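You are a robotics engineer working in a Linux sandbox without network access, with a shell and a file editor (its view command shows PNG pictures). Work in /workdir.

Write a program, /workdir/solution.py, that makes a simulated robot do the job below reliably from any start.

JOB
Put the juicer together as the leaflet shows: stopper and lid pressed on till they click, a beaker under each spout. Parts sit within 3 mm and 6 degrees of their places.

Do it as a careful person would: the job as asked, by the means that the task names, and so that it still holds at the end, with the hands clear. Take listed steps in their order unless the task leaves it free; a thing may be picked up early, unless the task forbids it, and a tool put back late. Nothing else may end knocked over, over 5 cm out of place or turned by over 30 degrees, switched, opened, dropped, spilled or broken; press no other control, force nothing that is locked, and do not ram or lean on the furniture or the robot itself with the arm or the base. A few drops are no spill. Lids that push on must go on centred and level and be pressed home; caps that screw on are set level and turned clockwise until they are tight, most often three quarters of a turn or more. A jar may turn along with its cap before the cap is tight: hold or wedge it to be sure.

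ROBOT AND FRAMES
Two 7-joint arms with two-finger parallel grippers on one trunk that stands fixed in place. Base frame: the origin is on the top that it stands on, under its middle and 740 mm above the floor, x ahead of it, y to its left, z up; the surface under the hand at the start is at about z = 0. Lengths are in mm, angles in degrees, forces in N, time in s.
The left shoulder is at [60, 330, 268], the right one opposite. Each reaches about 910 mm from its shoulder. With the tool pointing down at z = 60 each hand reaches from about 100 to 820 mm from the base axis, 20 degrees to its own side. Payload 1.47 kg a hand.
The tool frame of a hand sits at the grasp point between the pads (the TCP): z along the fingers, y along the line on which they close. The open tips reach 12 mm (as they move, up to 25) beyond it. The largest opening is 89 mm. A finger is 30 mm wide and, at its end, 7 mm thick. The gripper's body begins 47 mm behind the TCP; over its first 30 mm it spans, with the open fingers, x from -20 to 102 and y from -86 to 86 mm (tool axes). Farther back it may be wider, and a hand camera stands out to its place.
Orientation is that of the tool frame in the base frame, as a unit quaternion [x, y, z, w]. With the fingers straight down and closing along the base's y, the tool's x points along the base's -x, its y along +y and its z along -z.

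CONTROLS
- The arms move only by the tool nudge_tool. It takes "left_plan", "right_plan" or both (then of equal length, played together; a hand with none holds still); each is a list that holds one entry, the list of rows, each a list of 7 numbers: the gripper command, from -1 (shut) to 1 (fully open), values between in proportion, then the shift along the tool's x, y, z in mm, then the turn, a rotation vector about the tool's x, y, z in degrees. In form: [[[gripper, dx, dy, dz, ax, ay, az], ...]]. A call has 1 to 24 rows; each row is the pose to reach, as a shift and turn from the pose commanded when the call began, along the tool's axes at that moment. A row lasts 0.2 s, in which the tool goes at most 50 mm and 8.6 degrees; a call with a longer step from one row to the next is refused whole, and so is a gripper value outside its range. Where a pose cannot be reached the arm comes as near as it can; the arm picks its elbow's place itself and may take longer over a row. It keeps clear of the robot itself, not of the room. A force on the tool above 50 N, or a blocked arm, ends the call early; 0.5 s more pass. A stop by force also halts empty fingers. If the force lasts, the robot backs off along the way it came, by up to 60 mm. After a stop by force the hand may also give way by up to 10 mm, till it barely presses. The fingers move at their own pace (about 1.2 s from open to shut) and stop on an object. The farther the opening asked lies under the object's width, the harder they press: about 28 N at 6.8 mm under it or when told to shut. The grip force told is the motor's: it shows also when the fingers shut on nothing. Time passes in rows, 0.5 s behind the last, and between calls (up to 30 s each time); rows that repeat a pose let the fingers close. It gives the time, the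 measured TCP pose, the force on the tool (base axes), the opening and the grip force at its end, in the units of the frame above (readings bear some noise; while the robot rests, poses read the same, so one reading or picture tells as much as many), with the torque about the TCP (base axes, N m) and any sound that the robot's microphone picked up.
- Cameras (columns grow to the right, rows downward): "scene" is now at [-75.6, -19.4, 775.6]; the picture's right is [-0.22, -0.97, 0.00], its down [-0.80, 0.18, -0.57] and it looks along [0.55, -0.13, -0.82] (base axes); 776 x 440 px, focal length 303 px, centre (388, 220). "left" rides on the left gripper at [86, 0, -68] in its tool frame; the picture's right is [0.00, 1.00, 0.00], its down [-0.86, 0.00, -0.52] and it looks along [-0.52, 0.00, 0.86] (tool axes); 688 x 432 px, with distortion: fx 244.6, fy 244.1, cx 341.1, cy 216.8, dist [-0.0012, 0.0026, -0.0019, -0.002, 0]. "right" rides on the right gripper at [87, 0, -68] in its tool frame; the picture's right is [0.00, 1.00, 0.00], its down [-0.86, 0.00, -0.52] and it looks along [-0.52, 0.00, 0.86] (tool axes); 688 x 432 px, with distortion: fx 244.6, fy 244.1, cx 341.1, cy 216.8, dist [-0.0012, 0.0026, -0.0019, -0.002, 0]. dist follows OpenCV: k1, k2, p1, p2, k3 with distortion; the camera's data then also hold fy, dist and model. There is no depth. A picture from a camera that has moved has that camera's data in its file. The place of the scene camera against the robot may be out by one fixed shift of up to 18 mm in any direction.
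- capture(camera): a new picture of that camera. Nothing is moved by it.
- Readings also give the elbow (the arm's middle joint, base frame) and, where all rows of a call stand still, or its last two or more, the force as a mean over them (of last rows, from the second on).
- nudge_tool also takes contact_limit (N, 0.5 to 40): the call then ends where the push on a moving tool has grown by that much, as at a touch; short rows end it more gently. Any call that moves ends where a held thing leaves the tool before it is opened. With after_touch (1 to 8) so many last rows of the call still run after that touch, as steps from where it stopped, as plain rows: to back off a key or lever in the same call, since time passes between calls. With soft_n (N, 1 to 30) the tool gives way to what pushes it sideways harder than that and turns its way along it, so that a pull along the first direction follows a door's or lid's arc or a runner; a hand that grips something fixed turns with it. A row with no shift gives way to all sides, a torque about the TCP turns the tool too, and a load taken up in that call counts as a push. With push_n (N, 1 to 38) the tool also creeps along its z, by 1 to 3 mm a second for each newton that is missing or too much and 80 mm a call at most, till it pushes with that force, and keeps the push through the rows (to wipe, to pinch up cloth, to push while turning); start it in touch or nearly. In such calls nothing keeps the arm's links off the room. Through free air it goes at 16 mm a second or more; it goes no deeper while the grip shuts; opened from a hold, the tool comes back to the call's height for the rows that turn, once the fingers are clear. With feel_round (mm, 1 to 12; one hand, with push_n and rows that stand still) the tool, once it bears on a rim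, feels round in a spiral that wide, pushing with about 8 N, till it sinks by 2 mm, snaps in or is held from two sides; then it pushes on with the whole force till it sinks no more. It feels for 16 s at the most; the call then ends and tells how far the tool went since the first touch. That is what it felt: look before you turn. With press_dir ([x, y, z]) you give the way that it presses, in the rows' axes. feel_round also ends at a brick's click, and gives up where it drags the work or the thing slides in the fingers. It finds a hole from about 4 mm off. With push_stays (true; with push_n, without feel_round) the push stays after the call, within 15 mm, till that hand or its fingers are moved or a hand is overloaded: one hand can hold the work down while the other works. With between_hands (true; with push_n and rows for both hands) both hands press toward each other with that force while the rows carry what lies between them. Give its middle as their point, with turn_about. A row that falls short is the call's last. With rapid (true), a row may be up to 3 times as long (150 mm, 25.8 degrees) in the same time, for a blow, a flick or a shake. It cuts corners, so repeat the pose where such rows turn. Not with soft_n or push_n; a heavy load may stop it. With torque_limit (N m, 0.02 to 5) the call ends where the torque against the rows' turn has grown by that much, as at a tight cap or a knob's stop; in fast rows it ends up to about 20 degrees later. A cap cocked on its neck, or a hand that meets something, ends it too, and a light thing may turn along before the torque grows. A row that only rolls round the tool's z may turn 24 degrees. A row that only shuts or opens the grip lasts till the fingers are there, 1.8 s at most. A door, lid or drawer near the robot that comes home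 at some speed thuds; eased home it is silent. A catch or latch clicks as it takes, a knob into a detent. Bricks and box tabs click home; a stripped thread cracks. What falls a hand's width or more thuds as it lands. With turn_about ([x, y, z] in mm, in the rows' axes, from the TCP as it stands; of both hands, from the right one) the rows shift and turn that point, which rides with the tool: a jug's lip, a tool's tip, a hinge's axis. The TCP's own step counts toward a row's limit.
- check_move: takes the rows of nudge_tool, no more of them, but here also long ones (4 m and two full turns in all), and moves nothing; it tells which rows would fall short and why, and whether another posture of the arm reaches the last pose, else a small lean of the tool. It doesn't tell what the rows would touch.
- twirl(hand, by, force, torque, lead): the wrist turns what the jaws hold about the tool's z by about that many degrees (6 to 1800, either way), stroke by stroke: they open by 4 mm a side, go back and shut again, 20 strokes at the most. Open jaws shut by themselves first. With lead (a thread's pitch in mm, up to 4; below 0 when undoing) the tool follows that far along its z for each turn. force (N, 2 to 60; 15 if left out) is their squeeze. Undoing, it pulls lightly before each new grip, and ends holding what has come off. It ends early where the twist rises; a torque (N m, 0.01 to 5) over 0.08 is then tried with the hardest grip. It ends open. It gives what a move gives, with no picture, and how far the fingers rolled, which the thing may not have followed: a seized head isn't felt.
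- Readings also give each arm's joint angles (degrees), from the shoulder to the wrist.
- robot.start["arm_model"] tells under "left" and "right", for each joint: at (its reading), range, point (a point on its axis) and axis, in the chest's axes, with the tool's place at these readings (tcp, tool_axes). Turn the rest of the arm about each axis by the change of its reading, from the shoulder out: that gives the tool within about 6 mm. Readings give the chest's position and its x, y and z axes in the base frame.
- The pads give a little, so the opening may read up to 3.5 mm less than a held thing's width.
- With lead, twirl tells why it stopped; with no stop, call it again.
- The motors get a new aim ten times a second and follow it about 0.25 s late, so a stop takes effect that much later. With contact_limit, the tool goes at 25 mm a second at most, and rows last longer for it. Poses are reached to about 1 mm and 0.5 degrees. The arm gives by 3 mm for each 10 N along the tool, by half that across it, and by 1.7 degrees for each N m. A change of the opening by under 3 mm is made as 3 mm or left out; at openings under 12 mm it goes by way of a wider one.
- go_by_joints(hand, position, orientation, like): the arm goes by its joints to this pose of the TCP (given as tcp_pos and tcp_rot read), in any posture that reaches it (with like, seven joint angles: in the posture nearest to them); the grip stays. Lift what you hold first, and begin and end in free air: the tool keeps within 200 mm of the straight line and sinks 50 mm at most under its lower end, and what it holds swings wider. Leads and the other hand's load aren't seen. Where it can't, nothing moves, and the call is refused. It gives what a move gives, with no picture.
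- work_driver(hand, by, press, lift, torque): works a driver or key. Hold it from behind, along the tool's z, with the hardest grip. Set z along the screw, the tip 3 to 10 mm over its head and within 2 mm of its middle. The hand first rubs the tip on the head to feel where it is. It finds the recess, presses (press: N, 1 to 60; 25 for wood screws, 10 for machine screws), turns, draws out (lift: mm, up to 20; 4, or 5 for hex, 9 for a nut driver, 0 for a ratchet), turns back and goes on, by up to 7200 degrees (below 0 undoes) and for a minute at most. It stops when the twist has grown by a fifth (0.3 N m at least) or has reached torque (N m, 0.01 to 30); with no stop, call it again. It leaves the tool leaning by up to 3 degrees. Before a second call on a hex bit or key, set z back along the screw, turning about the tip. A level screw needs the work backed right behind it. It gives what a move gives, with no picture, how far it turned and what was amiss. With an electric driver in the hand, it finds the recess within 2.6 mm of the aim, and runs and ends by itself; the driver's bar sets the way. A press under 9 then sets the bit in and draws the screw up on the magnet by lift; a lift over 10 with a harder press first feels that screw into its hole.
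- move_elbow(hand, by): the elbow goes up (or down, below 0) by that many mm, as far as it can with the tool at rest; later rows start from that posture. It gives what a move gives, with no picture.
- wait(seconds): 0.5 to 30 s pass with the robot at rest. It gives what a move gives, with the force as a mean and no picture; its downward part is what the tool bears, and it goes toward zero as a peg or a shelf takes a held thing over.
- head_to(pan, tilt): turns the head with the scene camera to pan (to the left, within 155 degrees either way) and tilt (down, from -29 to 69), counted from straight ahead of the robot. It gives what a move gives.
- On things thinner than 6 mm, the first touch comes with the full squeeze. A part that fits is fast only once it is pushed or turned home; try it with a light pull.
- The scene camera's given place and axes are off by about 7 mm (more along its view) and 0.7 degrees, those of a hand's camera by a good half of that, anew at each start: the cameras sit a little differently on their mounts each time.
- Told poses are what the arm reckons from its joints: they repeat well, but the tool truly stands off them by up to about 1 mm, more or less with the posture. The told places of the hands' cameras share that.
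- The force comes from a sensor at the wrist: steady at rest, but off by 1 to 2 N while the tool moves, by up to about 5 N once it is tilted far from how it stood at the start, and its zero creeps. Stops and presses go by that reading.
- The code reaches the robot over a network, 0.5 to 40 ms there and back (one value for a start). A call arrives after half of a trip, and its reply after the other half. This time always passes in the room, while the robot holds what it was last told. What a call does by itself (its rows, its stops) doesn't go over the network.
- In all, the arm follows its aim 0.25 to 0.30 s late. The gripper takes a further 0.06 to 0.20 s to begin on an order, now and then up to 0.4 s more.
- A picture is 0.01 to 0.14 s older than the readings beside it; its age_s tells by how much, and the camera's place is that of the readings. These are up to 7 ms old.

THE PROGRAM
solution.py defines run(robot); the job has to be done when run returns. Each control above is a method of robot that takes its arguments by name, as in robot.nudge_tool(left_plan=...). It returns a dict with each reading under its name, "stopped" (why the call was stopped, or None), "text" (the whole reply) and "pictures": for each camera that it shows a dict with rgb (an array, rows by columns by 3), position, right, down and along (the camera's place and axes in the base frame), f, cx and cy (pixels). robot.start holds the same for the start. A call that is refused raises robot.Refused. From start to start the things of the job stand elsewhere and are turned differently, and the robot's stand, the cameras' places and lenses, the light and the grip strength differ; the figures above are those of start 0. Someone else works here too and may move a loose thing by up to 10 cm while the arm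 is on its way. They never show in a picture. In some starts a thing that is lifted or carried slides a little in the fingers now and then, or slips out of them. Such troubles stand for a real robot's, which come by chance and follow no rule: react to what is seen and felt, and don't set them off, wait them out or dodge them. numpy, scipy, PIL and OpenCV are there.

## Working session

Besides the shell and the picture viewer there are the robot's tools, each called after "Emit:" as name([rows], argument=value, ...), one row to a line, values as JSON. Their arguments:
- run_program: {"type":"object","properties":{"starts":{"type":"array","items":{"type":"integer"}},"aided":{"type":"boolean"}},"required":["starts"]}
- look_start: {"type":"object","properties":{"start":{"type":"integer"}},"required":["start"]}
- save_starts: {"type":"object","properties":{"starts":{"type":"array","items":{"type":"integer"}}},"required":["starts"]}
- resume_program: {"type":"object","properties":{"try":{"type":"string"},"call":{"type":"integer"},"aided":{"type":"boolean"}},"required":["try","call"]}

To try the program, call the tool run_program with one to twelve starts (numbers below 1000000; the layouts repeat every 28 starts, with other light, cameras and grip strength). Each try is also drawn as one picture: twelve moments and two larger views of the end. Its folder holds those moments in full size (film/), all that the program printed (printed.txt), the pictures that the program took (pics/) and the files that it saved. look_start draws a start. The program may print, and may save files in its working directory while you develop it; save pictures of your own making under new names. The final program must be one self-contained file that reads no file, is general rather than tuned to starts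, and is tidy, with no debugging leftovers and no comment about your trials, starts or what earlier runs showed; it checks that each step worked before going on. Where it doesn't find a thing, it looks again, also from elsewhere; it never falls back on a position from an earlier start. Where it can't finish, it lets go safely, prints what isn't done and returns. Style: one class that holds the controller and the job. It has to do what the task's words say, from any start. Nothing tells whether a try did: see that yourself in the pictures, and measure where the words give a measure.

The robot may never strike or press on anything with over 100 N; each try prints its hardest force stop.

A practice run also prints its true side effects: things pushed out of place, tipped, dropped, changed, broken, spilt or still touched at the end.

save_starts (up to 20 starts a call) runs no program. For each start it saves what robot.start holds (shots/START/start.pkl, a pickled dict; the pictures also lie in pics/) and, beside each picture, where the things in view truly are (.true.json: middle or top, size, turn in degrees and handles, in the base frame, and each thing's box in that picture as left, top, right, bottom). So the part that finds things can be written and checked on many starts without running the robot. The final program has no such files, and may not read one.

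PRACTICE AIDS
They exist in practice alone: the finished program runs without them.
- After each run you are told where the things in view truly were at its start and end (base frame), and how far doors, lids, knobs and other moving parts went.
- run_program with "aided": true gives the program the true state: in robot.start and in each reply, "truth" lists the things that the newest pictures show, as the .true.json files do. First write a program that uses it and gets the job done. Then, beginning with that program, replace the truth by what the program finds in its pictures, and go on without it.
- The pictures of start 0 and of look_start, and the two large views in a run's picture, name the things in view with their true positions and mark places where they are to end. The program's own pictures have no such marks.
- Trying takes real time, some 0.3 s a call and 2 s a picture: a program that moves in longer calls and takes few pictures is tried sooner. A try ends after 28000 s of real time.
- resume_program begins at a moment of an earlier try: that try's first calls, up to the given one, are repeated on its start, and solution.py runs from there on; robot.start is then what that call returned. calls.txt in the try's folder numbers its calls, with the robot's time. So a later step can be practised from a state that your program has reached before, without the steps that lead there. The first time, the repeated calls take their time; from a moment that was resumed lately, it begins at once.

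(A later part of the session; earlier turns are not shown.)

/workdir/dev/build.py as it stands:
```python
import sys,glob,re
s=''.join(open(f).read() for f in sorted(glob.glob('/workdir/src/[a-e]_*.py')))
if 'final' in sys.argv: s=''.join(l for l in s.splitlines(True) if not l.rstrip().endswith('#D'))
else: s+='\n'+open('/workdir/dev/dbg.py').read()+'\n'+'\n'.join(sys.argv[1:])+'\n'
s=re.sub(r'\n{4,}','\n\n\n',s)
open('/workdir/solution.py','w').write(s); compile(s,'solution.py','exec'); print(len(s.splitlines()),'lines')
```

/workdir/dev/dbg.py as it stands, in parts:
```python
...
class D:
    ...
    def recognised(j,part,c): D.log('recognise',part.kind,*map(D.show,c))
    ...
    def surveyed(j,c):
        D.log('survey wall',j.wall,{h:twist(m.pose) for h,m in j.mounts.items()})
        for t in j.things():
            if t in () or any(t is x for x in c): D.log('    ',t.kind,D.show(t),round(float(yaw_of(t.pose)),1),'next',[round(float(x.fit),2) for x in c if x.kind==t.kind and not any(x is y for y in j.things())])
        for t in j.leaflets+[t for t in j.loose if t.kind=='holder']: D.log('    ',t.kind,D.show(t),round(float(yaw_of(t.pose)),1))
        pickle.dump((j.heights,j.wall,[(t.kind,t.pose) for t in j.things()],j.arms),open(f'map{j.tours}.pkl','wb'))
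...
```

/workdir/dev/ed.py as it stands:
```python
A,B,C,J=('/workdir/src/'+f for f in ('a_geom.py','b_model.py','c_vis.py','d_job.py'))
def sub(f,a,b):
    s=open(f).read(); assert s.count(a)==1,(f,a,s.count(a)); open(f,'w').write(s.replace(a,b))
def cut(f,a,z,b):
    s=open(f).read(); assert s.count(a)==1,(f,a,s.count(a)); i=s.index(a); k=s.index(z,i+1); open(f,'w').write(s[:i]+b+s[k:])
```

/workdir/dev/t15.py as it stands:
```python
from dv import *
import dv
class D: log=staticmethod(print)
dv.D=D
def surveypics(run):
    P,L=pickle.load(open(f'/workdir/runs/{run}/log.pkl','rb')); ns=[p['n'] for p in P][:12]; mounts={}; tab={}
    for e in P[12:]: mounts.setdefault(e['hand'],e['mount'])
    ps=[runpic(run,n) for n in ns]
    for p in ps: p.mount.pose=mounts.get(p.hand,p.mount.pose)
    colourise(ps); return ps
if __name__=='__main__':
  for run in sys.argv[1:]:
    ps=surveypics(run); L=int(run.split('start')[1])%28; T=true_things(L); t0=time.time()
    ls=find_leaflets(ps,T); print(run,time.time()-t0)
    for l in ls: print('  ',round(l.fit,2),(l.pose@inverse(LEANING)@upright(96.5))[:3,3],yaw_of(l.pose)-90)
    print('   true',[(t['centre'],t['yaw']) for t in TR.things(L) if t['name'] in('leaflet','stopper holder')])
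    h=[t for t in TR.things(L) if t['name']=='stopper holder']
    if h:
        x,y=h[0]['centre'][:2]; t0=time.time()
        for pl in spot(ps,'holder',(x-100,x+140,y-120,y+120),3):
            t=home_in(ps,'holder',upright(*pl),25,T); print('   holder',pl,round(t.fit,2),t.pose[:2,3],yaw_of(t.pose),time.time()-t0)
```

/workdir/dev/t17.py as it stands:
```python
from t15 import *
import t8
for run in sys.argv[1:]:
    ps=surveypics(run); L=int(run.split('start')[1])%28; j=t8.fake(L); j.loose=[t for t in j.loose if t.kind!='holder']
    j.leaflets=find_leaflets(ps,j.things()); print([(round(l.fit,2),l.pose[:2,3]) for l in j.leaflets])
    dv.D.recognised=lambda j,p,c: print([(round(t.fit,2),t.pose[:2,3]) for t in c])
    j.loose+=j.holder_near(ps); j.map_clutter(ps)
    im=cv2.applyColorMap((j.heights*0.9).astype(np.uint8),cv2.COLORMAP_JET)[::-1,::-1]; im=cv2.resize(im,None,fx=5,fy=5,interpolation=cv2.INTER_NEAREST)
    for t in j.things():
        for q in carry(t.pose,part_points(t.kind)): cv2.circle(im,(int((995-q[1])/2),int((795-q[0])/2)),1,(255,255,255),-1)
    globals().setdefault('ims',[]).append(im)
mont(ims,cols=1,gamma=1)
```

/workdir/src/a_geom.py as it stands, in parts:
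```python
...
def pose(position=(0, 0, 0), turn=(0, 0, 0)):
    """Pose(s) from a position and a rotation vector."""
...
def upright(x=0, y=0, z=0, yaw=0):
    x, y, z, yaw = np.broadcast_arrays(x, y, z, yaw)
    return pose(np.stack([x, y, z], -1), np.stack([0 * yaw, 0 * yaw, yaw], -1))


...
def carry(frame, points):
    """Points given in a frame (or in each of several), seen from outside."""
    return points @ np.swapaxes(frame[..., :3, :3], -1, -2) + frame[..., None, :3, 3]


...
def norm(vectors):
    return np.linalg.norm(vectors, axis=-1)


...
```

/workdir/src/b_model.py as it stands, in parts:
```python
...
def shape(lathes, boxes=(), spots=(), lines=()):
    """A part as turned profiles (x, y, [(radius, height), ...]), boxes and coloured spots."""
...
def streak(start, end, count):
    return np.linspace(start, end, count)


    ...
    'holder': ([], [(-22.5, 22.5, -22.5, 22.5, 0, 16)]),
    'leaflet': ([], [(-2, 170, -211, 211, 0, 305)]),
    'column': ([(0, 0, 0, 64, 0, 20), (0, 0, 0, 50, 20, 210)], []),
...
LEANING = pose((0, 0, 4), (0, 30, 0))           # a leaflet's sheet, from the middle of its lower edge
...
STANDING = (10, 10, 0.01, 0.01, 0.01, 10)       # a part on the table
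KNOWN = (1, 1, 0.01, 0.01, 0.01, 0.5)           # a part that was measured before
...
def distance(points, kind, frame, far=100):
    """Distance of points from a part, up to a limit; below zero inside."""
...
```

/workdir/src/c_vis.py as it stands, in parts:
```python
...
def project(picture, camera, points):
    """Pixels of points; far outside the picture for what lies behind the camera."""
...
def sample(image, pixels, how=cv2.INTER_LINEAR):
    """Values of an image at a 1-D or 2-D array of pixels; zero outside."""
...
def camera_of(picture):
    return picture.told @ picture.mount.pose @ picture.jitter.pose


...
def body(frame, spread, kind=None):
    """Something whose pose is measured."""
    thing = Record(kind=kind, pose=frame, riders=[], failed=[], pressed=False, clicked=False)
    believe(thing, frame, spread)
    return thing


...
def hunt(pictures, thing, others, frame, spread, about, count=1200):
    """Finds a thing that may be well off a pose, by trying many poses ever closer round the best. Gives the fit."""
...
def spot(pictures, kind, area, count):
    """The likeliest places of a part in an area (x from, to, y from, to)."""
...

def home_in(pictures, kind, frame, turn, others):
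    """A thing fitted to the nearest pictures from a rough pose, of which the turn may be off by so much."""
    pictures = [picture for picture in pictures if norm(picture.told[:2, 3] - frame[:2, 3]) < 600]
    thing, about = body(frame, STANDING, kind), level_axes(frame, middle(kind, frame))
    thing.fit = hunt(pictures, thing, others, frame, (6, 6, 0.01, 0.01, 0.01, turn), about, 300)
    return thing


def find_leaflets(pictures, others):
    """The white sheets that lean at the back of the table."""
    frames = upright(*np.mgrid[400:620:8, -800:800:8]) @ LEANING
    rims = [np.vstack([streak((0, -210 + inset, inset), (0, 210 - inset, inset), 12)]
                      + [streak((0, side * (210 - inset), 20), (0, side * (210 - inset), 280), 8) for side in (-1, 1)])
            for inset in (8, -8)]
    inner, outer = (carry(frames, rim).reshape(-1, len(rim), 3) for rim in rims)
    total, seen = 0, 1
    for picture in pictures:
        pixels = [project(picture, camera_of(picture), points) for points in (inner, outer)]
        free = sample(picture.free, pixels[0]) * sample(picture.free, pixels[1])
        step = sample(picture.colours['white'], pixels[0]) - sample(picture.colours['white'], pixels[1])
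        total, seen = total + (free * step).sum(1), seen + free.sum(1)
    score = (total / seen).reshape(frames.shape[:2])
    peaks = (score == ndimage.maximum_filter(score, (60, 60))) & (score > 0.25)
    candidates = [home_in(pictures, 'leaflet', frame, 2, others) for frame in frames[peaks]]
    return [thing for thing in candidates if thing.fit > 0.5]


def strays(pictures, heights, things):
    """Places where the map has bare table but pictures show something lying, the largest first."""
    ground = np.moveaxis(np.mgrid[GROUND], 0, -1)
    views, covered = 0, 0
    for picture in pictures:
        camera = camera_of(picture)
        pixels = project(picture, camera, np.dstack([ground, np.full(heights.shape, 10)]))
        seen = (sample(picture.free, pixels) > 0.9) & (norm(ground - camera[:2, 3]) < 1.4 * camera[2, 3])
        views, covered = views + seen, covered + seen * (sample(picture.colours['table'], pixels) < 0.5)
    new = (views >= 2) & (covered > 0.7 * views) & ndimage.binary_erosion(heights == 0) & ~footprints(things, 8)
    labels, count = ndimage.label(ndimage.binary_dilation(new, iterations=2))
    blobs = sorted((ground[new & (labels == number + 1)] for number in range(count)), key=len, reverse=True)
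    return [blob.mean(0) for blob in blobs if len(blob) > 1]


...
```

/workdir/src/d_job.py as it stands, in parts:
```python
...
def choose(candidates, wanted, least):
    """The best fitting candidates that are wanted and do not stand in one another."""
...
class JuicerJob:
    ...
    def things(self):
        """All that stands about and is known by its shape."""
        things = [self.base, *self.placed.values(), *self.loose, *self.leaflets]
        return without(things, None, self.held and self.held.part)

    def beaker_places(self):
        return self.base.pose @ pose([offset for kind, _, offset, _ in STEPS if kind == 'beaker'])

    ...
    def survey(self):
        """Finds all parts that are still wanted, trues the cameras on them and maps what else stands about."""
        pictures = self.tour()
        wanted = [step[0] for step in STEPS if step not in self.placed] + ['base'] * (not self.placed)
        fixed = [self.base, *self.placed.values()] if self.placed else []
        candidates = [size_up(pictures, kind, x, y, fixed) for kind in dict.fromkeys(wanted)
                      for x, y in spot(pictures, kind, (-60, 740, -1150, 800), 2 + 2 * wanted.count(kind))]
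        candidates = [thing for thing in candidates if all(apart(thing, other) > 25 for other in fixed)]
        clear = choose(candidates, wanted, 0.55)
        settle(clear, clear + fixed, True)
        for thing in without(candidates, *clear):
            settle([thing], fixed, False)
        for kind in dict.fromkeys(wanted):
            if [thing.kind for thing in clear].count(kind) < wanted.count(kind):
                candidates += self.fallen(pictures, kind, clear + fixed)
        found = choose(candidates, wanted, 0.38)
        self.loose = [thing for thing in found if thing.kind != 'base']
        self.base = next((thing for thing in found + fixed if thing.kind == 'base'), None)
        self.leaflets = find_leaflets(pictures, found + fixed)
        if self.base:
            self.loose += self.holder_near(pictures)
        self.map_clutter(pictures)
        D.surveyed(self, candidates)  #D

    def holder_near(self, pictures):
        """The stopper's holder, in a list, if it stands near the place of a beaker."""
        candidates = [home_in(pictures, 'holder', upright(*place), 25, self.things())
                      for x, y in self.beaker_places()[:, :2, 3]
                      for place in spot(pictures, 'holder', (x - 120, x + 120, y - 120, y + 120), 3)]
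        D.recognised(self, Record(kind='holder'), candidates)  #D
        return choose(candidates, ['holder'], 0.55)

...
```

View /workdir/pics/a.png

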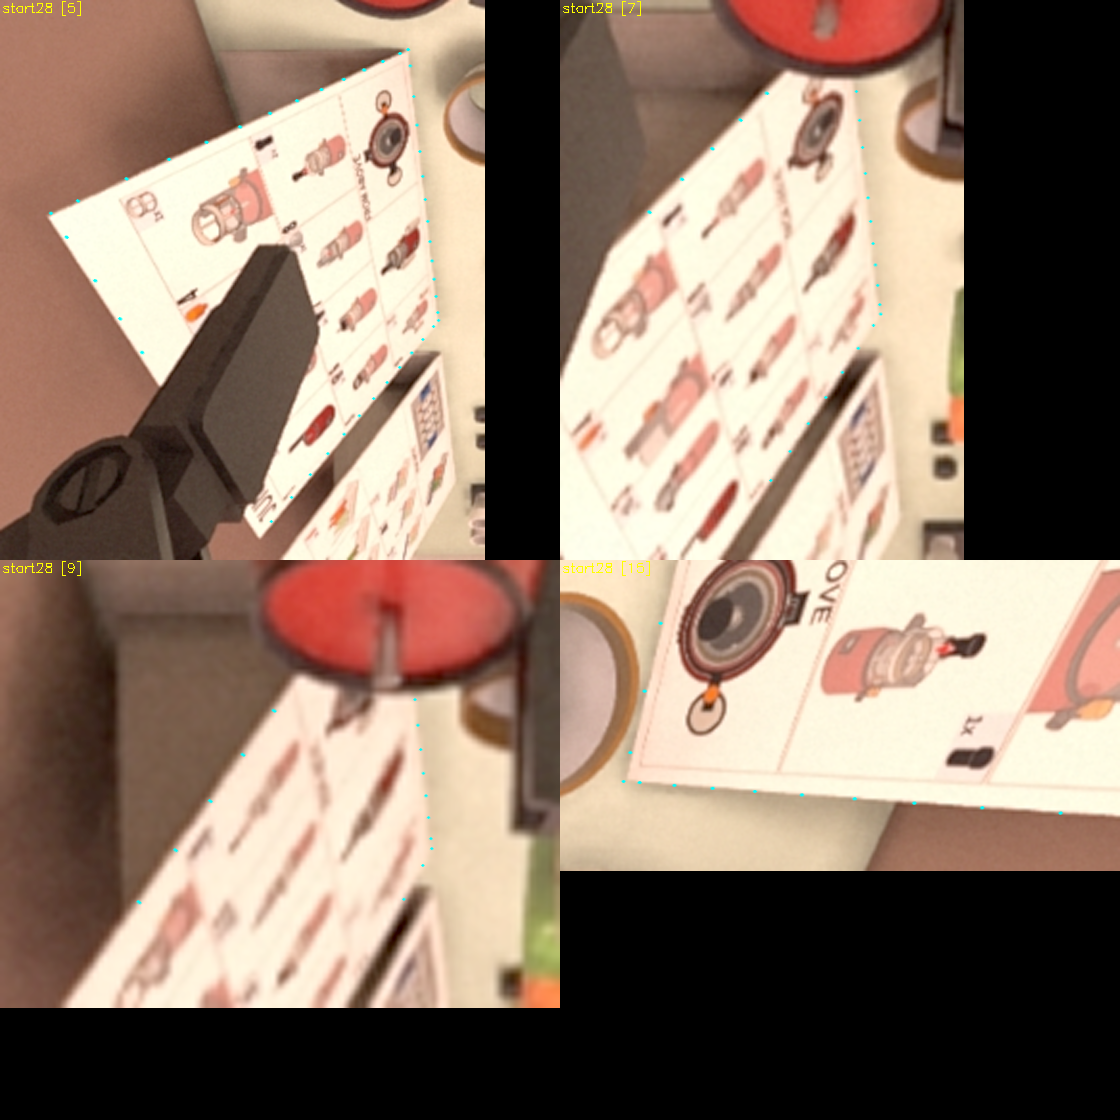

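```bash
cd /workdir; PYTHONPATH=dev python3 - <<'E'
from ed import *
cut(C,'''def home_in(''','''def strays(pictures''','''def size_up_holder(pictures, place, others):
    pictures = [picture for picture in pictures if norm(picture.told[:2, 3] - place) < 600]
    thing = body(upright(*place), STANDING, 'holder')
    thing.fit = hunt(pictures, thing, others, thing.pose, (6, 6, 0.01, 0.01, 0.01, 25), pose(), 300)
    return thing


def sheet_fit(pictures, frames, inset):
    """For leaflets standing at some poses: how much whiter it is some mm inside their edges than outside."""
    rims = [np.vstack([streak((0, step - 210, step), (0, 210 - step, step), 12)]
                      + [streak((0, side * (210 - step), 20), (0, side * (210 - step), 280), 8) for side in (-1, 1)])
            for step in (inset, -inset)]
    rims = [carry(frames.reshape(-1, 4, 4) @ LEANING, rim) for rim in rims]
    total, seen = 0, 1
    for picture in pictures:
        inner, outer = (project(picture, camera_of(picture), rim) for rim in rims)
        free, white = sample(picture.free, inner) * sample(picture.free, outer), picture.colours['white']
        total, seen = total + (free * (sample(white, inner) - sample(white, outer))).sum(1), seen + free.sum(1)
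    return (total / seen).reshape(frames.shape[:-2])


def find_leaflets(pictures):
    """The sheets that lean at the back of the table."""
    frames, leaflets = upright(*np.mgrid[400:620:8, -800:800:8]), []
    fit = sheet_fit(pictures, frames, 8)
    for frame in frames[(fit == ndimage.maximum_filter(fit, 60)) & (fit > 0.25)]:
        for inset in (5, 3, 2):
            near = frame @ upright(*inset * np.mgrid[-2:2:9j, -2:2:9j, 0:1, -0.6:0.6:7j].reshape(4, -1))
            frame = near[sheet_fit(pictures, near, inset).argmax()]
        leaflets.append(body(frame @ LEANING, KNOWN, 'leaflet'))
    return leaflets


''')
sub(J,"find_leaflets(pictures, found + fixed)","find_leaflets(pictures)")
cut(J,"""        candidates = [home_in(pictures""","""        D.recognised(self, Record(kind='holder')""","""        candidates = [size_up_holder(pictures, place, self.things()) for x, y in self.beaker_places()[:, :2, 3]
                      for place in spot(pictures, 'holder', (x - 120, x + 120, y - 120, y + 120), 3)
                      if all(distance(np.array([(*place, 8)]), thing.kind, thing.pose) > 8 for thing in self.things())]
""")
sub(J,"return choose(candidates, ['holder'], 0.55)","return choose(candidates, ['holder'], 0.6)")
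E
cd dev; sed -i "s/for t in j.leaflets+\[t for t in j.loose if t.kind=='holder'\]: D.log('    ',t.kind,D.show(t),round(float(yaw_of(t.pose)),1))/for t in j.leaflets: D.log('    ',t.kind,t.pose[:2,3],round(float(yaw_of(t.pose)),1))/" dbg.py
sed -i "s/find_leaflets(ps,j.things()); print(\[(round(l.fit,2),l.pose\[:2,3\]) for l in j.leaflets\])/find_leaflets(ps); print([((l.pose@inverse(LEANING)@upright(96.5))[:2,3],float(yaw_of(l.pose))) for l in j.leaflets])/" t17.py;  OMP_NUM_THREADS=1 python3 t17.py 015_start28 015_start50;  OMP_NUM_THREADS=1 python3 t8.py 0 22 8 25 27 13
```

```text
[(array([643., 695.]), 0.3999999999999999), (array([646., 200.]), 0.0)]
[(0.84, array([ 484., -289.]))]
[(array([637.,  -5.]), -2.4000000000000004), (array([646., 486.]), 0.3999999999999999)]
[(0.87, array([ 483., -489.]))]
0 R SHOVEl141[-42.   0.] bowl:r1/-15 stop:r5/0 cage:r5/0 stra:r5/0 auge:r1/-15 lid:r0/0 push:r1/0 beak:XXXXX beak:r63/-30 17s
22 R EARLY stopper5[340. -20.] SHOVEr11[-42.   0.] bowl:r0/0 stop:r5/0 cage:r5/0 stra:r5/0 auge:r0/0 lid:r0/0 push:r1/0 beak:r8/-30 beak:r7/-30 17s
8  bowl:r0/0 stop:r5/0 cage:r5/0 stra:l11/-8 auge:l12/-30 lid:l1/15 push:l8/-30 beak:l5/-30 beak:XXXXX 16s
25  EARLY beaker15[ 360. -140.] EARLY stopper13[480. -20.] bowl:r1/0 stop:r5/0 cage:r5/0 stra:r5/0 auge:l19/-30 lid:r2/0 push:l4/-15 beak:PUSHl6 beak:l11/-30 16s
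27  bowl:r0/0 stop:r8/-15 cage:r5/0 stra:r5/0 auge:r0/0 lid:r0/0 push:r1/0 beak:r5/-30 beak:r19/-60>PUSHr8 14s
13  bowl:r1/-15 stop:l7/0 cage:l5/0 stra:r7/0 auge:r0/0 lid:r0/0 push:l7/-30 beak:r7/-30 beak:r7/-30 16s
```

```bash
cd /workdir; PYTHONPATH=dev python3 - <<'E'
from ed import *
sub(B,"[(-2, 170, -211, 211, 0, 305)]","[(-4, 170, -212, 212, -3, 305)]")
E
python3 dev/build.py "MAXFAIL=7"
```

```text
1855 lines
```

Emit:
run_program(starts=[56,78,81,64,62,63,83,59,60,69,76,80])

```text
start 56: the program ran to its end; ended at 591 s after 366 calls; force stops 0; side effects: none; picture: runs/016_start56/film.png
truly, at the start (base frame, mm): juicer base middle [522.0, -141.0, 99.0], turned 73.0 degrees; juicer bowl middle [226.0, -372.0, 31.0], turned 111.0 degrees; wiper cage middle [278.0, 41.0, 36.0], turned 115.0 degrees; strainer middle [456.0, 32.0, 43.0], turned -160.0 degrees; auger middle [265.0, 278.0, 49.0], turned -114.0 degrees; pusher middle [419.0, 176.0, 39.0], turned -171.0 degrees; beaker middle [415.0, 293.0, 50.0], turned -172.0 degrees; beaker middle [246.0, -569.0, 50.0], turned 116.0 degrees; spout stopper middle [370.0, -198.0, 13.0], turned 141.0 degrees; juicer lid middle [487.0, -452.0, 58.0], turned 139.0 degrees; stopper holder middle [483.0, -290.0, 8.0], turned -90.0 degrees; empty carrot pouch middle [293.0, 370.0, 60.0], turned 0.0 degrees; empty kale pouch middle [428.0, 370.0, 60.0], turned 0.0 degrees; leaflet middle [642.0, 200.0, 133.0], turned -90.0 degrees; empty kale pouch middle [293.0, 455.0, 60.0], turned 0.0 degrees; empty carrot pouch middle [428.0, 455.0, 60.0], turned 0.0 degrees
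truly, at the end (base frame, mm): juicer base middle [522.0, -140.0, 99.0], turned 73.0 degrees; juicer bowl middle [521.0, -138.0, 149.0], turned 73.0 degrees; pusher middle [553.0, -149.0, 268.0], turned -98.0 degrees; beaker middle [415.0, 293.0, 50.0], turned -172.0 degrees; beaker middle [246.0, -569.0, 50.0], turned 116.0 degrees; spout stopper middle [553.0, -59.0, 161.0], turned 47.0 degrees; juicer lid middle [522.0, -141.0, 232.0], turned 73.0 degrees; empty kale pouch middle [428.0, 370.0, 60.0], turned 0.0 degrees; empty carrot pouch middle [293.0, 370.0, 60.0], turned 0.0 degrees; empty carrot pouch middle [428.0, 455.0, 60.0], turned 0.0 degrees; empty kale pouch middle [293.0, 455.0, 60.0], turned 0.0 degrees; leaflet middle [642.0, 200.0, 133.0], turned -90.0 degrees; thumb nut middle [483.0, 650.0, 10.0], turned -90.0 degrees; small croquette middle [223.0, -792.0, 17.0], turned -90.0 degrees; short divider middle [329.0, -860.0, 27.0], turned -90.0 degrees; chicken bite middle [223.0, -861.0, 20.0], turned -90.0 degrees
beaker: no hand can bring the beaker to its place
beaker: no hand can bring the beaker to its place
beaker: no hand can bring the beaker to its place
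beaker: no hand can bring the beaker to its place
beaker: no hand can bring the beaker to its place
beaker: no hand can bring the beaker to its place
beaker: no hand can bring the beaker to its place
beaker: no hand can bring the beaker to its place
ABORT too many troubles

start 78: the program ran to its end; ended at 698 s after 492 calls; force stops 0; side effects: none; picture: runs/016_start78/film.png
truly, at the start (base frame, mm): juicer base middle [508.0, -367.0, 99.0], turned -93.0 degrees; juicer bowl middle [193.0, -521.0, 31.0], turned 95.0 degrees; wiper cage middle [308.0, -150.0, 36.0], turned -95.0 degrees; strainer middle [456.0, -130.0, 43.0], turned 100.0 degrees; auger middle [201.0, 93.0, 49.0], turned 172.0 degrees; pusher middle [334.0, 79.0, 39.0], turned -48.0 degrees; beaker middle [450.0, 22.0, 50.0], turned -92.0 degrees; beaker middle [348.0, -543.0, 50.0], turned -43.0 degrees; spout stopper middle [497.0, -220.0, 13.0], turned -138.0 degrees; juicer lid middle [599.0, -609.0, 58.0], turned 77.0 degrees; leaflet middle [637.0, -5.0, 133.0], turned -92.0 degrees; empty kale pouch middle [428.0, 170.0, 60.0], turned 0.0 degrees; stopper holder middle [483.0, -490.0, 8.0], turned -90.0 degrees; empty carrot pouch middle [293.0, 170.0, 60.0], turned 0.0 degrees; empty carrot pouch middle [428.0, 255.0, 60.0], turned 0.0 degrees; empty kale pouch middle [293.0, 255.0, 60.0], turned 0.0 degrees
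truly, at the end (base frame, mm): juicer base middle [508.0, -367.0, 99.0], turned -93.0 degrees; juicer bowl middle [511.0, -370.0, 149.0], turned -93.0 degrees; wiper cage middle [308.0, -150.0, 36.0], turned -95.0 degrees; strainer middle [456.0, -130.0, 43.0], turned 100.0 degrees; auger middle [201.0, 93.0, 49.0], turned 172.0 degrees; pusher middle [334.0, 79.0, 39.0], turned -48.0 degrees; beaker middle [450.0, 22.0, 50.0], turned -92.0 degrees; beaker middle [348.0, -543.0, 50.0], turned -43.0 degrees; spout stopper middle [423.0, -543.0, 11.0], turned 33.0 degrees; juicer lid middle [643.0, -664.0, 58.0], turned 77.0 degrees; stopper holder middle [442.0, -490.0, 8.0], turned -90.0 degrees
stopper: the stopper does not go into its place
stopper: no hand can bring the stopper to its place
stopper: no hand can bring the stopper to its place
stopper: no hand can bring the stopper to its place
stopper: no hand can bring the stopper to its place
stopper: no hand can bring the stopper to its place
stopper: no hand can bring the stopper to its place
stopper: no hand can bring the stopper to its place
ABORT too many troubles

start 81: the program ran to its end; ended at 654 s after 447 calls; force stops 0; side effects: none; picture: runs/016_start81/film.png
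truly, at the start (base frame, mm): juicer base middle [336.0, 46.0, 99.0], turned -83.0 degrees; juicer bowl middle [147.0, -144.0, 31.0], turned 168.0 degrees; wiper cage middle [150.0, 135.0, 36.0], turned 73.0 degrees; strainer middle [383.0, 270.0, 43.0], turned 141.0 degrees; auger middle [201.0, 439.0, 49.0], turned 75.0 degrees; pusher middle [379.0, 410.0, 39.0], turned 1.0 degrees; beaker middle [467.0, 441.0, 50.0], turned 1.0 degrees; beaker middle [344.0, -446.0, 50.0], turned -126.0 degrees; spout stopper middle [325.0, 166.0, 13.0], turned 144.0 degrees; juicer lid middle [554.0, -273.0, 58.0], turned 20.0 degrees; empty kale pouch middle [428.0, 520.0, 60.0], turned 0.0 degrees; empty carrot pouch middle [293.0, 520.0, 60.0], turned 0.0 degrees; leaflet middle [635.0, 395.0, 133.0], turned -89.0 degrees; empty carrot pouch middle [428.0, 605.0, 60.0], turned 0.0 degrees; empty kale pouch middle [293.0, 605.0, 60.0], turned 0.0 degrees; stopper holder middle [483.0, -140.0, 8.0], turned -90.0 degrees
truly, at the end (base frame, mm): juicer base middle [336.0, 46.0, 99.0], turned -83.0 degrees; juicer bowl middle [338.0, 44.0, 149.0], turned -83.0 degrees; pusher middle [303.0, 42.0, 268.0], turned -6.0 degrees; beaker middle [317.0, 157.0, 50.0], turned -142.0 degrees; beaker middle [346.0, -66.0, 50.0], turned 166.0 degrees; spout stopper middle [341.0, -41.0, 161.0], turned -159.0 degrees; juicer lid middle [336.0, 46.0, 232.0], turned -82.0 degrees; short divider middle [329.0, -710.0, 27.0], turned -90.0 degrees; empty kale pouch middle [293.0, 605.0, 60.0], turned 0.0 degrees; chicken bite middle [223.0, -711.0, 20.0], turned -90.0 degrees; rice roll slice middle [223.0, -778.0, 16.0], turned -90.0 degrees; long divider middle [377.0, -710.0, 27.0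], turned -90.0 degrees; chicken bite middle [143.0, -711.0, 20.0], turned -90.0 degrees; small croquette middle [223.0, -642.0, 17.0], turned -90.0 degrees; rice roll slice middle [143.0, -778.0, 16.0], turned -90.0 degrees; steel food tray middle [183.0, -710.0, 6.0], turned -90.0 degrees
strainer: the right arm did not get there: stopped (right hand): the held thing left the tool; the commanded pose is now the measured one
The juicer is put together.

start 64: the program ran to its end; ended at 705 s after 485 calls; force stops 0; side effects: none; picture: runs/016_start64/film.png
truly, at the start (base frame, mm): juicer base middle [245.0, 143.0, 99.0], turned -29.0 degrees; juicer bowl middle [277.0, -90.0, 31.0], turned -9.0 degrees; wiper cage middle [241.0, 324.0, 36.0], turned -95.0 degrees; strainer middle [461.0, 335.0, 43.0], turned 78.0 degrees; auger middle [302.0, 465.0, 49.0], turned -20.0 degrees; beaker middle [436.0, 468.0, 50.0], turned -117.0 degrees; beaker middle [283.0, -283.0, 50.0], turned -67.0 degrees; spout stopper middle [444.0, -393.0, 13.0], turned 59.0 degrees; juicer lid middle [511.0, -230.0, 58.0], turned -42.0 degrees; empty kale pouch middle [428.0, 570.0, 60.0], turned 0.0 degrees; empty carrot pouch middle [293.0, 570.0, 60.0], turned 0.0 degrees; leaflet middle [639.0, 427.0, 133.0], turned -91.0 degrees; empty carrot pouch middle [428.0, 655.0, 60.0], turned 0.0 degrees; empty kale pouch middle [293.0, 655.0, 60.0], turned 0.0 degrees; stopper holder middle [483.0, -90.0, 8.0], turned -90.0 degrees
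truly, at the end (base frame, mm): juicer base middle [245.0, 143.0, 99.0], turned -29.0 degrees; juicer bowl middle [249.0, 144.0, 149.0], turned -29.0 degrees; pusher middle [230.0, 116.0, 268.0], turned -115.0 degrees; beaker middle [436.0, 468.0, 50.0], turned -117.0 degrees; beaker middle [339.0, 84.0, 50.0], turned -169.0 degrees; spout stopper middle [319.0, 96.0, 161.0], turned 44.0 degrees; juicer lid middle [245.0, 143.0, 232.0], turned -29.0 degrees; empty kale pouch middle [428.0, 570.0, 60.0], turned 0.0 degrees; empty carrot pouch middle [293.0, 570.0, 60.0], turned 0.0 degrees; empty carrot pouch middle [428.0, 655.0, 60.0], turned 0.0 degrees; empty kale pouch middle [293.0, 655.0, 60.0], turned 0.0 degrees; leaflet middle [639.0, 427.0, 133.0], turned -91.0 degrees; rice roll slice middle [223.0, -728.0, 16.0], turned -90.0 degrees; short divider middle [329.0, -660.0, 27.0], turned -90.0 degrees; chicken bite middle [223.0, -661.0, 20.0], turned -90.0 degrees; rice roll slice middle [143.0, -728.0, 16.0], turned -90.0 degrees
cage: the cage slipped out of the fingers
strainer: the strainer cannot be set down there as it sits in the fingers
auger: the auger cannot be set down there as it sits in the fingers
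beaker: no hand can bring the beaker to its place
beaker: no hand can bring the beaker to its place
beaker: no hand can bring the beaker to its place
beaker: no hand can bring the beaker to its place
beaker: no hand can bring the beaker to its place
ABORT too many troubles

start 62: the program ran to its end; ended at 1324 s after 894 calls; force stops 0; side effects: none; picture: runs/016_start62/film.png
truly, at the start (base frame, mm): juicer base middle [220.0, 137.0, 99.0], turned 42.0 degrees; juicer bowl middle [208.0, -94.0, 31.0], turned -2.0 degrees; wiper cage middle [272.0, 320.0, 36.0], turned -90.0 degrees; strainer middle [460.0, 154.0, 43.0], turned -78.0 degrees; auger middle [233.0, 435.0, 49.0], turned 89.0 degrees; pusher middle [406.0, 336.0, 39.0], turned 51.0 degrees; beaker middle [478.0, 456.0, 50.0], turned -77.0 degrees; beaker middle [172.0, -245.0, 50.0], turned 129.0 degrees; spout stopper middle [411.0, -108.0, 13.0], turned -168.0 degrees; juicer lid middle [455.0, -219.0, 58.0], turned 88.0 degrees; empty kale pouch middle [428.0, 570.0, 60.0], turned 0.0 degrees; leaflet middle [638.0, 411.0, 133.0], turned -89.0 degrees; empty carrot pouch middle [293.0, 570.0, 60.0], turned 0.0 degrees; empty carrot pouch middle [428.0, 655.0, 60.0], turned 0.0 degrees; empty kale pouch middle [293.0, 655.0, 60.0], turned 0.0 degrees; stopper holder middle [483.0, -90.0, 8.0], turned -90.0 degrees
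truly, at the end (base frame, mm): juicer base middle [455.0, 72.0, 75.0], turned 79.0 degrees; juicer bowl middle [505.0, 62.0, 69.0], turned 78.0 degrees; wiper cage middle [514.0, 52.0, 64.0], turned -104.0 degrees; pusher middle [637.0, -4.0, 33.0], turned 73.0 degrees; beaker middle [308.0, 214.0, 50.0], turned 111.0 degrees; beaker middle [140.0, 58.0, 50.0], turned 40.0 degrees; spout stopper middle [529.0, 126.0, 18.0], turned -103.0 degrees; juicer lid middle [587.0, 31.0, 65.0], turned 77.0 degrees; empty kale pouch middle [293.0, 655.0, 60.0], turned 0.0 degrees; rice roll slice middle [223.0, -728.0, 16.0], turned -90.0 degrees; short divider middle [329.0, -660.0, 27.0], turned -90.0 degrees; chicken bite middle [223.0, -661.0, 20.0], turned -90.0 degrees; rice roll slice middle [143.0, -728.0, 16.0], turned -90.0 degrees; long divider middle [377.0, -660.0, 27.0], turned -90.0 degrees; chicken bite middle [143.0, -661.0, 20.0], turned -90.0 degrees; empty carrot pouch middle [428.0, 655.0, 60.0], turned 0.0 degrees
lid: the lid does not go into its place
lid: the lid does not go into its place
Not done: beaker

start 63: the program ran to its end; ended at 918 s after 641 calls; force stops 0; side effects: none; picture: runs/016_start63/film.png
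truly, at the start (base frame, mm): juicer base middle [195.0, -492.0, 99.0], turned 126.0 degrees; juicer bowl middle [209.0, -785.0, 31.0], turned 120.0 degrees; wiper cage middle [252.0, -293.0, 36.0], turned 162.0 degrees; strainer middle [417.0, -345.0, 43.0], turned 143.0 degrees; auger middle [187.0, -104.0, 49.0], turned -75.0 degrees; pusher middle [375.0, -106.0, 39.0], turned -13.0 degrees; beaker middle [477.0, -146.0, 50.0], turned -162.0 degrees; beaker middle [301.0, -1025.0, 50.0], turned 89.0 degrees; spout stopper middle [452.0, -518.0, 13.0], turned -142.0 degrees; juicer lid middle [467.0, -835.0, 58.0], turned -112.0 degrees; empty carrot pouch middle [293.0, -30.0, 60.0], turned 0.0 degrees; empty kale pouch middle [293.0, 55.0, 60.0], turned 0.0 degrees; empty kale pouch middle [428.0, -30.0, 60.0], turned 0.0 degrees; empty carrot pouch middle [428.0, 55.0, 60.0], turned 0.0 degrees
truly, at the end (base frame, mm): juicer base middle [195.0, -492.0, 99.0], turned 126.0 degrees; juicer bowl middle [192.0, -492.0, 149.0], turned 125.0 degrees; pusher middle [221.0, -474.0, 268.0], turned 172.0 degrees; beaker middle [301.0, -1025.0, 50.0], turned 89.0 degrees; juicer lid middle [195.0, -492.0, 232.0], turned 125.0 degrees; empty kale pouch middle [293.0, 55.0, 60.0], turned 0.0 degrees; empty carrot pouch middle [293.0, -30.0, 60.0], turned 0.0 degrees; empty carrot pouch middle [428.0, 55.0, 60.0], turned 0.0 degrees; empty kale pouch middle [428.0, -30.0, 60.0], turned 0.0 degrees
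stopper: the stopper cannot be set down there as it sits in the fingers
stopper: the stopper cannot be set down there as it sits in the fingers
stopper: the stopper cannot be set down there as it sits in the fingers
stopper: the stopper cannot be set down there as it sits in the fingers
beaker: no hand can bring the beaker to its place
beaker: no hand can bring the beaker to its place
beaker: the left arm did not get there: None
beaker: no hand can bring the beaker to its place
ABORT too many troubles

start 83: the program ran to its end; ended at 613 s after 377 calls; force stops 0; side effects: none; picture: runs/016_start83/film.png
truly, at the start (base frame, mm): juicer base middle [562.0, -255.0, 99.0], turned -179.0 degrees; juicer bowl middle [259.0, -455.0, 31.0], turned 93.0 degrees; wiper cage middle [211.0, -80.0, 36.0], turned -98.0 degrees; strainer middle [413.0, -63.0, 43.0], turned -12.0 degrees; auger middle [299.0, 163.0, 49.0], turned -56.0 degrees; pusher middle [402.0, 143.0, 39.0], turned -133.0 degrees; beaker middle [492.0, 166.0, 50.0], turned -161.0 degrees; beaker middle [285.0, -636.0, 50.0], turned 155.0 degrees; spout stopper middle [240.0, -244.0, 13.0], turned -11.0 degrees; juicer lid middle [470.0, -534.0, 58.0], turned -16.0 degrees; leaflet middle [642.0, 100.0, 133.0], turned -90.0 degrees; empty kale pouch middle [428.0, 270.0, 60.0], turned 0.0 degrees; empty carrot pouch middle [293.0, 270.0, 60.0], turned 0.0 degrees; empty carrot pouch middle [428.0, 355.0, 60.0], turned 0.0 degrees; empty kale pouch middle [293.0, 355.0, 60.0], turned 0.0 degrees
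truly, at the end (base frame, mm): juicer base middle [562.0, -255.0, 99.0], turned -179.0 degrees; juicer bowl middle [560.0, -257.0, 149.0], turned -180.0 degrees; wiper cage middle [210.0, -79.0, 36.0], turned -99.0 degrees; strainer middle [413.0, -63.0, 43.0], turned -12.0 degrees; auger middle [299.0, 163.0, 49.0], turned -56.0 degrees; pusher middle [402.0, 143.0, 39.0], turned -133.0 degrees; beaker middle [492.0, 166.0, 50.0], turned -161.0 degrees; beaker middle [285.0, -636.0, 50.0], turned 155.0 degrees; spout stopper middle [268.0, -144.0, 11.0], turned -86.0 degrees; juicer lid middle [470.0, -534.0, 58.0], turned -16.0 degrees; stopper holder middle [483.0, -390.0, 8.0], turned -90.0 degrees; empty carrot pouch middle [293.0, 270.0, 60.0], turned 0.0 degrees; leaflet middle [642.0, 100.0, 133.0], turned -90.0 degrees; blue bridge middle [240.0, 595.0, 5.0], turned -90.0 degrees; filling stand middle [357.0, 595.0, 71.0], turned -90.0 degrees; empty kale pouch middle [428.0, 270.0, 60.0], turned 0.0 degrees
stopper: the stopper does not go into its place
stopper: no hand can bring the stopper to its place
stopper: no hand can bring the stopper to its place
stopper: no hand can bring the stopper to its place
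stopper: no hand can bring the stopper to its place
stopper: no hand can bring the stopper to its place
stopper: no hand can bring the stopper to its place
stopper: no hand can bring the stopper to its place
ABORT too many troubles

start 59: the program ran to its end; ended at 334 s after 271 calls; force stops 0; side effects: none; picture: runs/016_start59/film.png
truly, at the start (base frame, mm): juicer base middle [261.0, -169.0, 99.0], turned 34.0 degrees; juicer bowl middle [130.0, -503.0, 31.0], turned 5.0 degrees; wiper cage middle [305.0, 77.0, 36.0], turned 9.0 degrees; strainer middle [460.0, -171.0, 43.0], turned 91.0 degrees; auger middle [8.0, 132.0, 49.0], turned -118.0 degrees; pusher middle [128.0, -4.0, 39.0], turned 6.0 degrees; beaker middle [364.0, 191.0, 50.0], turned -5.0 degrees; beaker middle [411.0, -638.0, 50.0], turned 39.0 degrees; spout stopper middle [369.0, -330.0, 13.0], turned -60.0 degrees; juicer lid middle [568.0, -419.0, 58.0], turned -136.0 degrees; stopper holder middle [433.0, -340.0, 8.0], turned -90.0 degrees; leaflet middle [602.0, 120.0, 133.0], turned -90.0 degrees; empty kale pouch middle [378.0, 320.0, 60.0], turned 0.0 degrees; empty carrot pouch middle [243.0, 320.0, 60.0], turned 0.0 degrees
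truly, at the end (base frame, mm): juicer base middle [261.0, -169.0, 99.0], turned 34.0 degrees; juicer bowl middle [262.0, -165.0, 149.0], turned 34.0 degrees; wiper cage middle [265.0, -174.0, 159.0], turned -94.0 degrees; strainer middle [264.0, -173.0, 166.0], turned -40.0 degrees; auger middle [-40.0, 102.0, 49.0], turned -118.0 degrees; pusher middle [128.0, -4.0, 39.0], turned 6.0 degrees; beaker middle [364.0, 191.0, 50.0], turned -5.0 degrees; beaker middle [411.0, -638.0, 50.0], turned 39.0 degrees; spout stopper middle [336.0, -124.0, 161.0], turned -38.0 degrees; juicer lid middle [568.0, -419.0, 58.0], turned -136.0 degrees; small croquette middle [173.0, -842.0, 17.0], turned -90.0 degrees; short divider middle [279.0, -910.0, 27.0], turned -90.0 degrees; long divider middle [327.0, -910.0, 27.0], turned -90.0 degrees; chicken bite middle [173.0, -911.0, 20.0], turned -90.0 degrees; small croquette middle [93.0, -842.0, 17.0], turned -90.0 degrees
auger: no hand can bring the auger to its place
auger: the left arm cannot go there: it found no way there; nothing moved
auger: the left arm cannot go there: it found no way there; nothing moved
auger: the left arm cannot go there: it found no way there; nothing moved
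auger: the left arm cannot go there: it found no way there; nothing moved
auger: the left arm cannot go there: it found no way there; nothing moved
auger: the left arm cannot go there: it found no way there; nothing moved
auger: the left arm cannot go there: it found no way there; nothing moved
ABORT too many troubles

start 60: the program ran to its end; ended at 646 s after 441 calls; force stops 0; side effects: none; picture: runs/016_start60/film.png
truly, at the start (base frame, mm): juicer base middle [337.0, -330.0, 99.0], turned -178.0 degrees; juicer bowl middle [217.0, -561.0, 31.0], turned 89.0 degrees; wiper cage middle [145.0, 2.0, 36.0], turned -45.0 degrees; strainer middle [442.0, -28.0, 43.0], turned -149.0 degrees; auger middle [209.0, 184.0, 49.0], turned -141.0 degrees; pusher middle [359.0, 181.0, 39.0], turned 62.0 degrees; beaker middle [475.0, 103.0, 50.0], turned -74.0 degrees; beaker middle [409.0, -688.0, 50.0], turned 131.0 degrees; spout stopper middle [486.0, -281.0, 13.0], turned 110.0 degrees; juicer lid middle [453.0, -528.0, 58.0], turned -89.0 degrees; leaflet middle [638.0, 117.0, 133.0], turned -88.0 degrees; stopper holder middle [483.0, -390.0, 8.0], turned -90.0 degrees; empty kale pouch middle [428.0, 270.0, 60.0], turned 0.0 degrees; empty carrot pouch middle [293.0, 270.0, 60.0], turned 0.0 degrees; empty carrot pouch middle [428.0, 355.0, 60.0], turned 0.0 degrees
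truly, at the end (base frame, mm): juicer base middle [337.0, -330.0, 99.0], turned -178.0 degrees; juicer bowl middle [334.0, -332.0, 149.0], turned -179.0 degrees; wiper cage middle [337.0, -324.0, 159.0], turned 178.0 degrees; strainer middle [337.0, -325.0, 166.0], turned -23.0 degrees; auger middle [337.0, -325.0, 172.0], turned 33.0 degrees; pusher middle [335.0, -297.0, 269.0], turned 157.0 degrees; beaker middle [449.0, -320.0, 50.0], turned 104.0 degrees; beaker middle [224.0, -327.0, 50.0], turned 25.0 degrees; spout stopper middle [250.0, -326.0, 161.0], turned 118.0 degrees; juicer lid middle [337.0, -329.0, 233.0], turned -178.0 degrees; small croquette middle [223.0, -892.0, 17.0], turned -90.0 degrees; blue bridge middle [240.0, 595.0, 5.0], turned -90.0 degrees; filling stand middle [357.0, 595.0, 71.0], turned -90.0 degrees; small croquette middle [143.0, -892.0, 17.0], turned -90.0 degrees
cage: the fingers did not close on the cage
cage: the cage slipped out of the fingers
cage: the right arm did not get there: stopped (right hand): the held thing left the tool; the commanded pose is now the measured one
cage: the right arm did not get there: stopped (right hand): the held thing left the tool; the commanded pose is now the measured one
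The juicer is put together.

start 69: the program ran to its end; ended at 561 s after 380 calls; force stops 0; side effects: none; picture: runs/016_start69/film.png
truly, at the start (base frame, mm): juicer base middle [395.0, -135.0, 99.0], turned 89.0 degrees; juicer bowl middle [119.0, -513.0, 31.0], turned -38.0 degrees; wiper cage middle [122.0, 22.0, 36.0], turned 78.0 degrees; strainer middle [321.0, 29.0, 43.0], turned 82.0 degrees; auger middle [295.0, 158.0, 49.0], turned -93.0 degrees; pusher middle [74.0, 218.0, 39.0], turned 81.0 degrees; beaker middle [391.0, 176.0, 50.0], turned -170.0 degrees; beaker middle [495.0, -614.0, 50.0], turned -7.0 degrees; spout stopper middle [291.0, -257.0, 13.0], turned 137.0 degrees; juicer lid middle [459.0, -481.0, 58.0], turned -77.0 degrees; leaflet middle [560.0, 203.0, 133.0], turned -89.0 degrees; empty kale pouch middle [378.0, 320.0, 60.0], turned 0.0 degrees; empty carrot pouch middle [243.0, 320.0, 60.0], turned 0.0 degrees; stopper holder middle [433.0, -340.0, 8.0], turned -90.0 degrees; empty carrot pouch middle [378.0, 405.0, 60.0], turned 0.0 degrees; empty kale pouch middle [243.0, 405.0, 60.0], turned 0.0 degrees
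truly, at the end (base frame, mm): juicer base middle [395.0, -135.0, 99.0], turned 89.0 degrees; juicer bowl middle [391.0, -132.0, 149.0], turned 90.0 degrees; pusher middle [424.0, -135.0, 269.0], turned -12.0 degrees; beaker middle [401.0, -21.0, 50.0], turned 82.0 degrees; beaker middle [398.0, -247.0, 50.0], turned 71.0 degrees; spout stopper middle [400.0, -48.0, 161.0], turned -118.0 degrees; juicer lid middle [394.0, -135.0, 233.0], turned 90.0 degrees; filling stand middle [307.0, 645.0, 71.0], turned -90.0 degrees; small croquette middle [172.0, -842.0, 17.0], turned -90.0 degrees; short divider middle [279.0, -910.0, 27.0], turned -90.0 degrees; long divider middle [327.0, -910.0, 27.0], turned -90.0 degrees; chicken bite middle [173.0, -911.0, 20.0], turned -90.0 degrees; small croquette middle [92.0, -842.0, 17.0], turned -90.0 degrees
stopper: the stopper cannot be set down there as it sits in the fingers
The juicer is put together.

start 76: the program ran to its end; ended at 662 s after 449 calls; force stops 0; side effects: none; picture: runs/016_start76/film.png
truly, at the start (base frame, mm): juicer base middle [339.0, -23.0, 99.0], turned -79.0 degrees; juicer bowl middle [233.0, -396.0, 31.0], turned 86.0 degrees; wiper cage middle [405.0, 167.0, 36.0], turned -87.0 degrees; strainer middle [516.0, -177.0, 43.0], turned -3.0 degrees; auger middle [174.0, 111.0, 49.0], turned -61.0 degrees; pusher middle [237.0, 220.0, 39.0], turned 178.0 degrees; beaker middle [395.0, 281.0, 50.0], turned 144.0 degrees; beaker middle [377.0, -167.0, 50.0], turned 6.0 degrees; spout stopper middle [269.0, -222.0, 13.0], turned 132.0 degrees; juicer lid middle [424.0, -510.0, 58.0], turned -177.0 degrees; leaflet middle [613.0, 198.0, 133.0], turned -92.0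 degrees; empty kale pouch middle [428.0, 370.0, 60.0], turned 0.0 degrees; empty carrot pouch middle [293.0, 370.0, 60.0], turned 0.0 degrees; empty carrot pouch middle [428.0, 455.0, 60.0], turned 0.0 degrees; empty kale pouch middle [293.0, 455.0, 60.0], turned 0.0 degrees; stopper holder middle [483.0, -290.0, 8.0], turned -90.0 degrees
truly, at the end (base frame, mm): juicer base middle [339.0, -23.0, 99.0], turned -79.0 degrees; juicer bowl middle [343.0, -25.0, 149.0], turned -78.0 degrees; pusher middle [309.0, -30.0, 268.0], turned -126.0 degrees; beaker middle [314.0, 88.0, 50.0], turned 94.0 degrees; beaker middle [355.0, -134.0, 50.0], turned 7.0 degrees; spout stopper middle [352.0, -110.0, 161.0], turned 137.0 degrees; juicer lid middle [340.0, -23.0, 232.0], turned -78.0 degrees; small croquette middle [222.0, -792.0, 17.0], turned -90.0 degrees; short divider middle [329.0, -860.0, 27.0], turned -90.0 degrees; chicken bite middle [223.0, -861.0, 20.0], turned -90.0 degrees; small croquette middle [142.0, -792.0, 17.0], turned -90.0 degrees; filling stand middle [357.0, 695.0, 71.0], turned -90.0 degrees; long divider middle [377.0, -860.0, 27.0], turned -90.0 degrees; chicken bite middle [143.0, -861.0, 20.0], turned -90.0 degrees; steel food tray middle [183.0, -860.0, 6.0], turned -90.0 degrees; divider holder middle [353.0, -860.0, 7.0], turned -90.0 degrees
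stopper: the stopper cannot be set down there as it sits in the fingers
stopper: the stopper cannot be set down there as it sits in the fingers
beaker: the right arm cannot go there: it found no way there; nothing moved
The juicer is put together.

start 80: the program ran to its end; ended at 542 s after 367 calls; force stops 0; side effects: none; picture: runs/016_start80/film.png
truly, at the start (base frame, mm): juicer base middle [346.0, -233.0, 99.0], turned 12.0 degrees; juicer bowl middle [374.0, -617.0, 31.0], turned 108.0 degrees; wiper cage middle [154.0, -110.0, 36.0], turned -42.0 degrees; strainer middle [427.0, -27.0, 43.0], turned -157.0 degrees; auger middle [126.0, 137.0, 49.0], turned 78.0 degrees; pusher middle [331.0, 154.0, 39.0], turned -136.0 degrees; beaker middle [428.0, 175.0, 50.0], turned 78.0 degrees; beaker middle [306.0, -415.0, 50.0], turned -33.0 degrees; spout stopper middle [495.0, -206.0, 13.0], turned -113.0 degrees; juicer lid middle [581.0, -558.0, 58.0], turned 92.0 degrees; leaflet middle [626.0, 75.0, 133.0], turned -90.0 degrees; empty kale pouch middle [428.0, 270.0, 60.0], turned 0.0 degrees; stopper holder middle [483.0, -390.0, 8.0], turned -90.0 degrees; empty carrot pouch middle [293.0, 270.0, 60.0], turned 0.0 degrees; empty carrot pouch middle [428.0, 355.0, 60.0], turned 0.0 degrees; empty kale pouch middle [293.0, 355.0, 60.0], turned 0.0 degrees
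truly, at the end (base frame, mm): juicer base middle [346.0, -233.0, 99.0], turned 12.0 degrees; juicer bowl middle [348.0, -230.0, 149.0], turned 13.0 degrees; wiper cage middle [347.0, -238.0, 159.0], turned -167.0 degrees; strainer middle [346.0, -238.0, 166.0], turned 20.0 degrees; auger middle [346.0, -238.0, 172.0], turned 93.0 degrees; pusher middle [354.0, -264.0, 268.0], turned -123.0 degrees; beaker middle [238.0, -262.0, 50.0], turned -84.0 degrees; beaker middle [456.0, -214.0, 50.0], turned 70.0 degrees; juicer lid middle [346.0, -233.0, 232.0], turned 13.0 degrees; small croquette middle [223.0, -892.0, 17.0], turned -90.0 degrees; blue bridge middle [240.0, 595.0, 5.0], turned -90.0 degrees; filling stand middle [357.0, 595.0, 71.0], turned -90.0 degrees; small croquette middle [143.0, -892.0, 17.0], turned -90.0 degrees
The juicer is put together.
```

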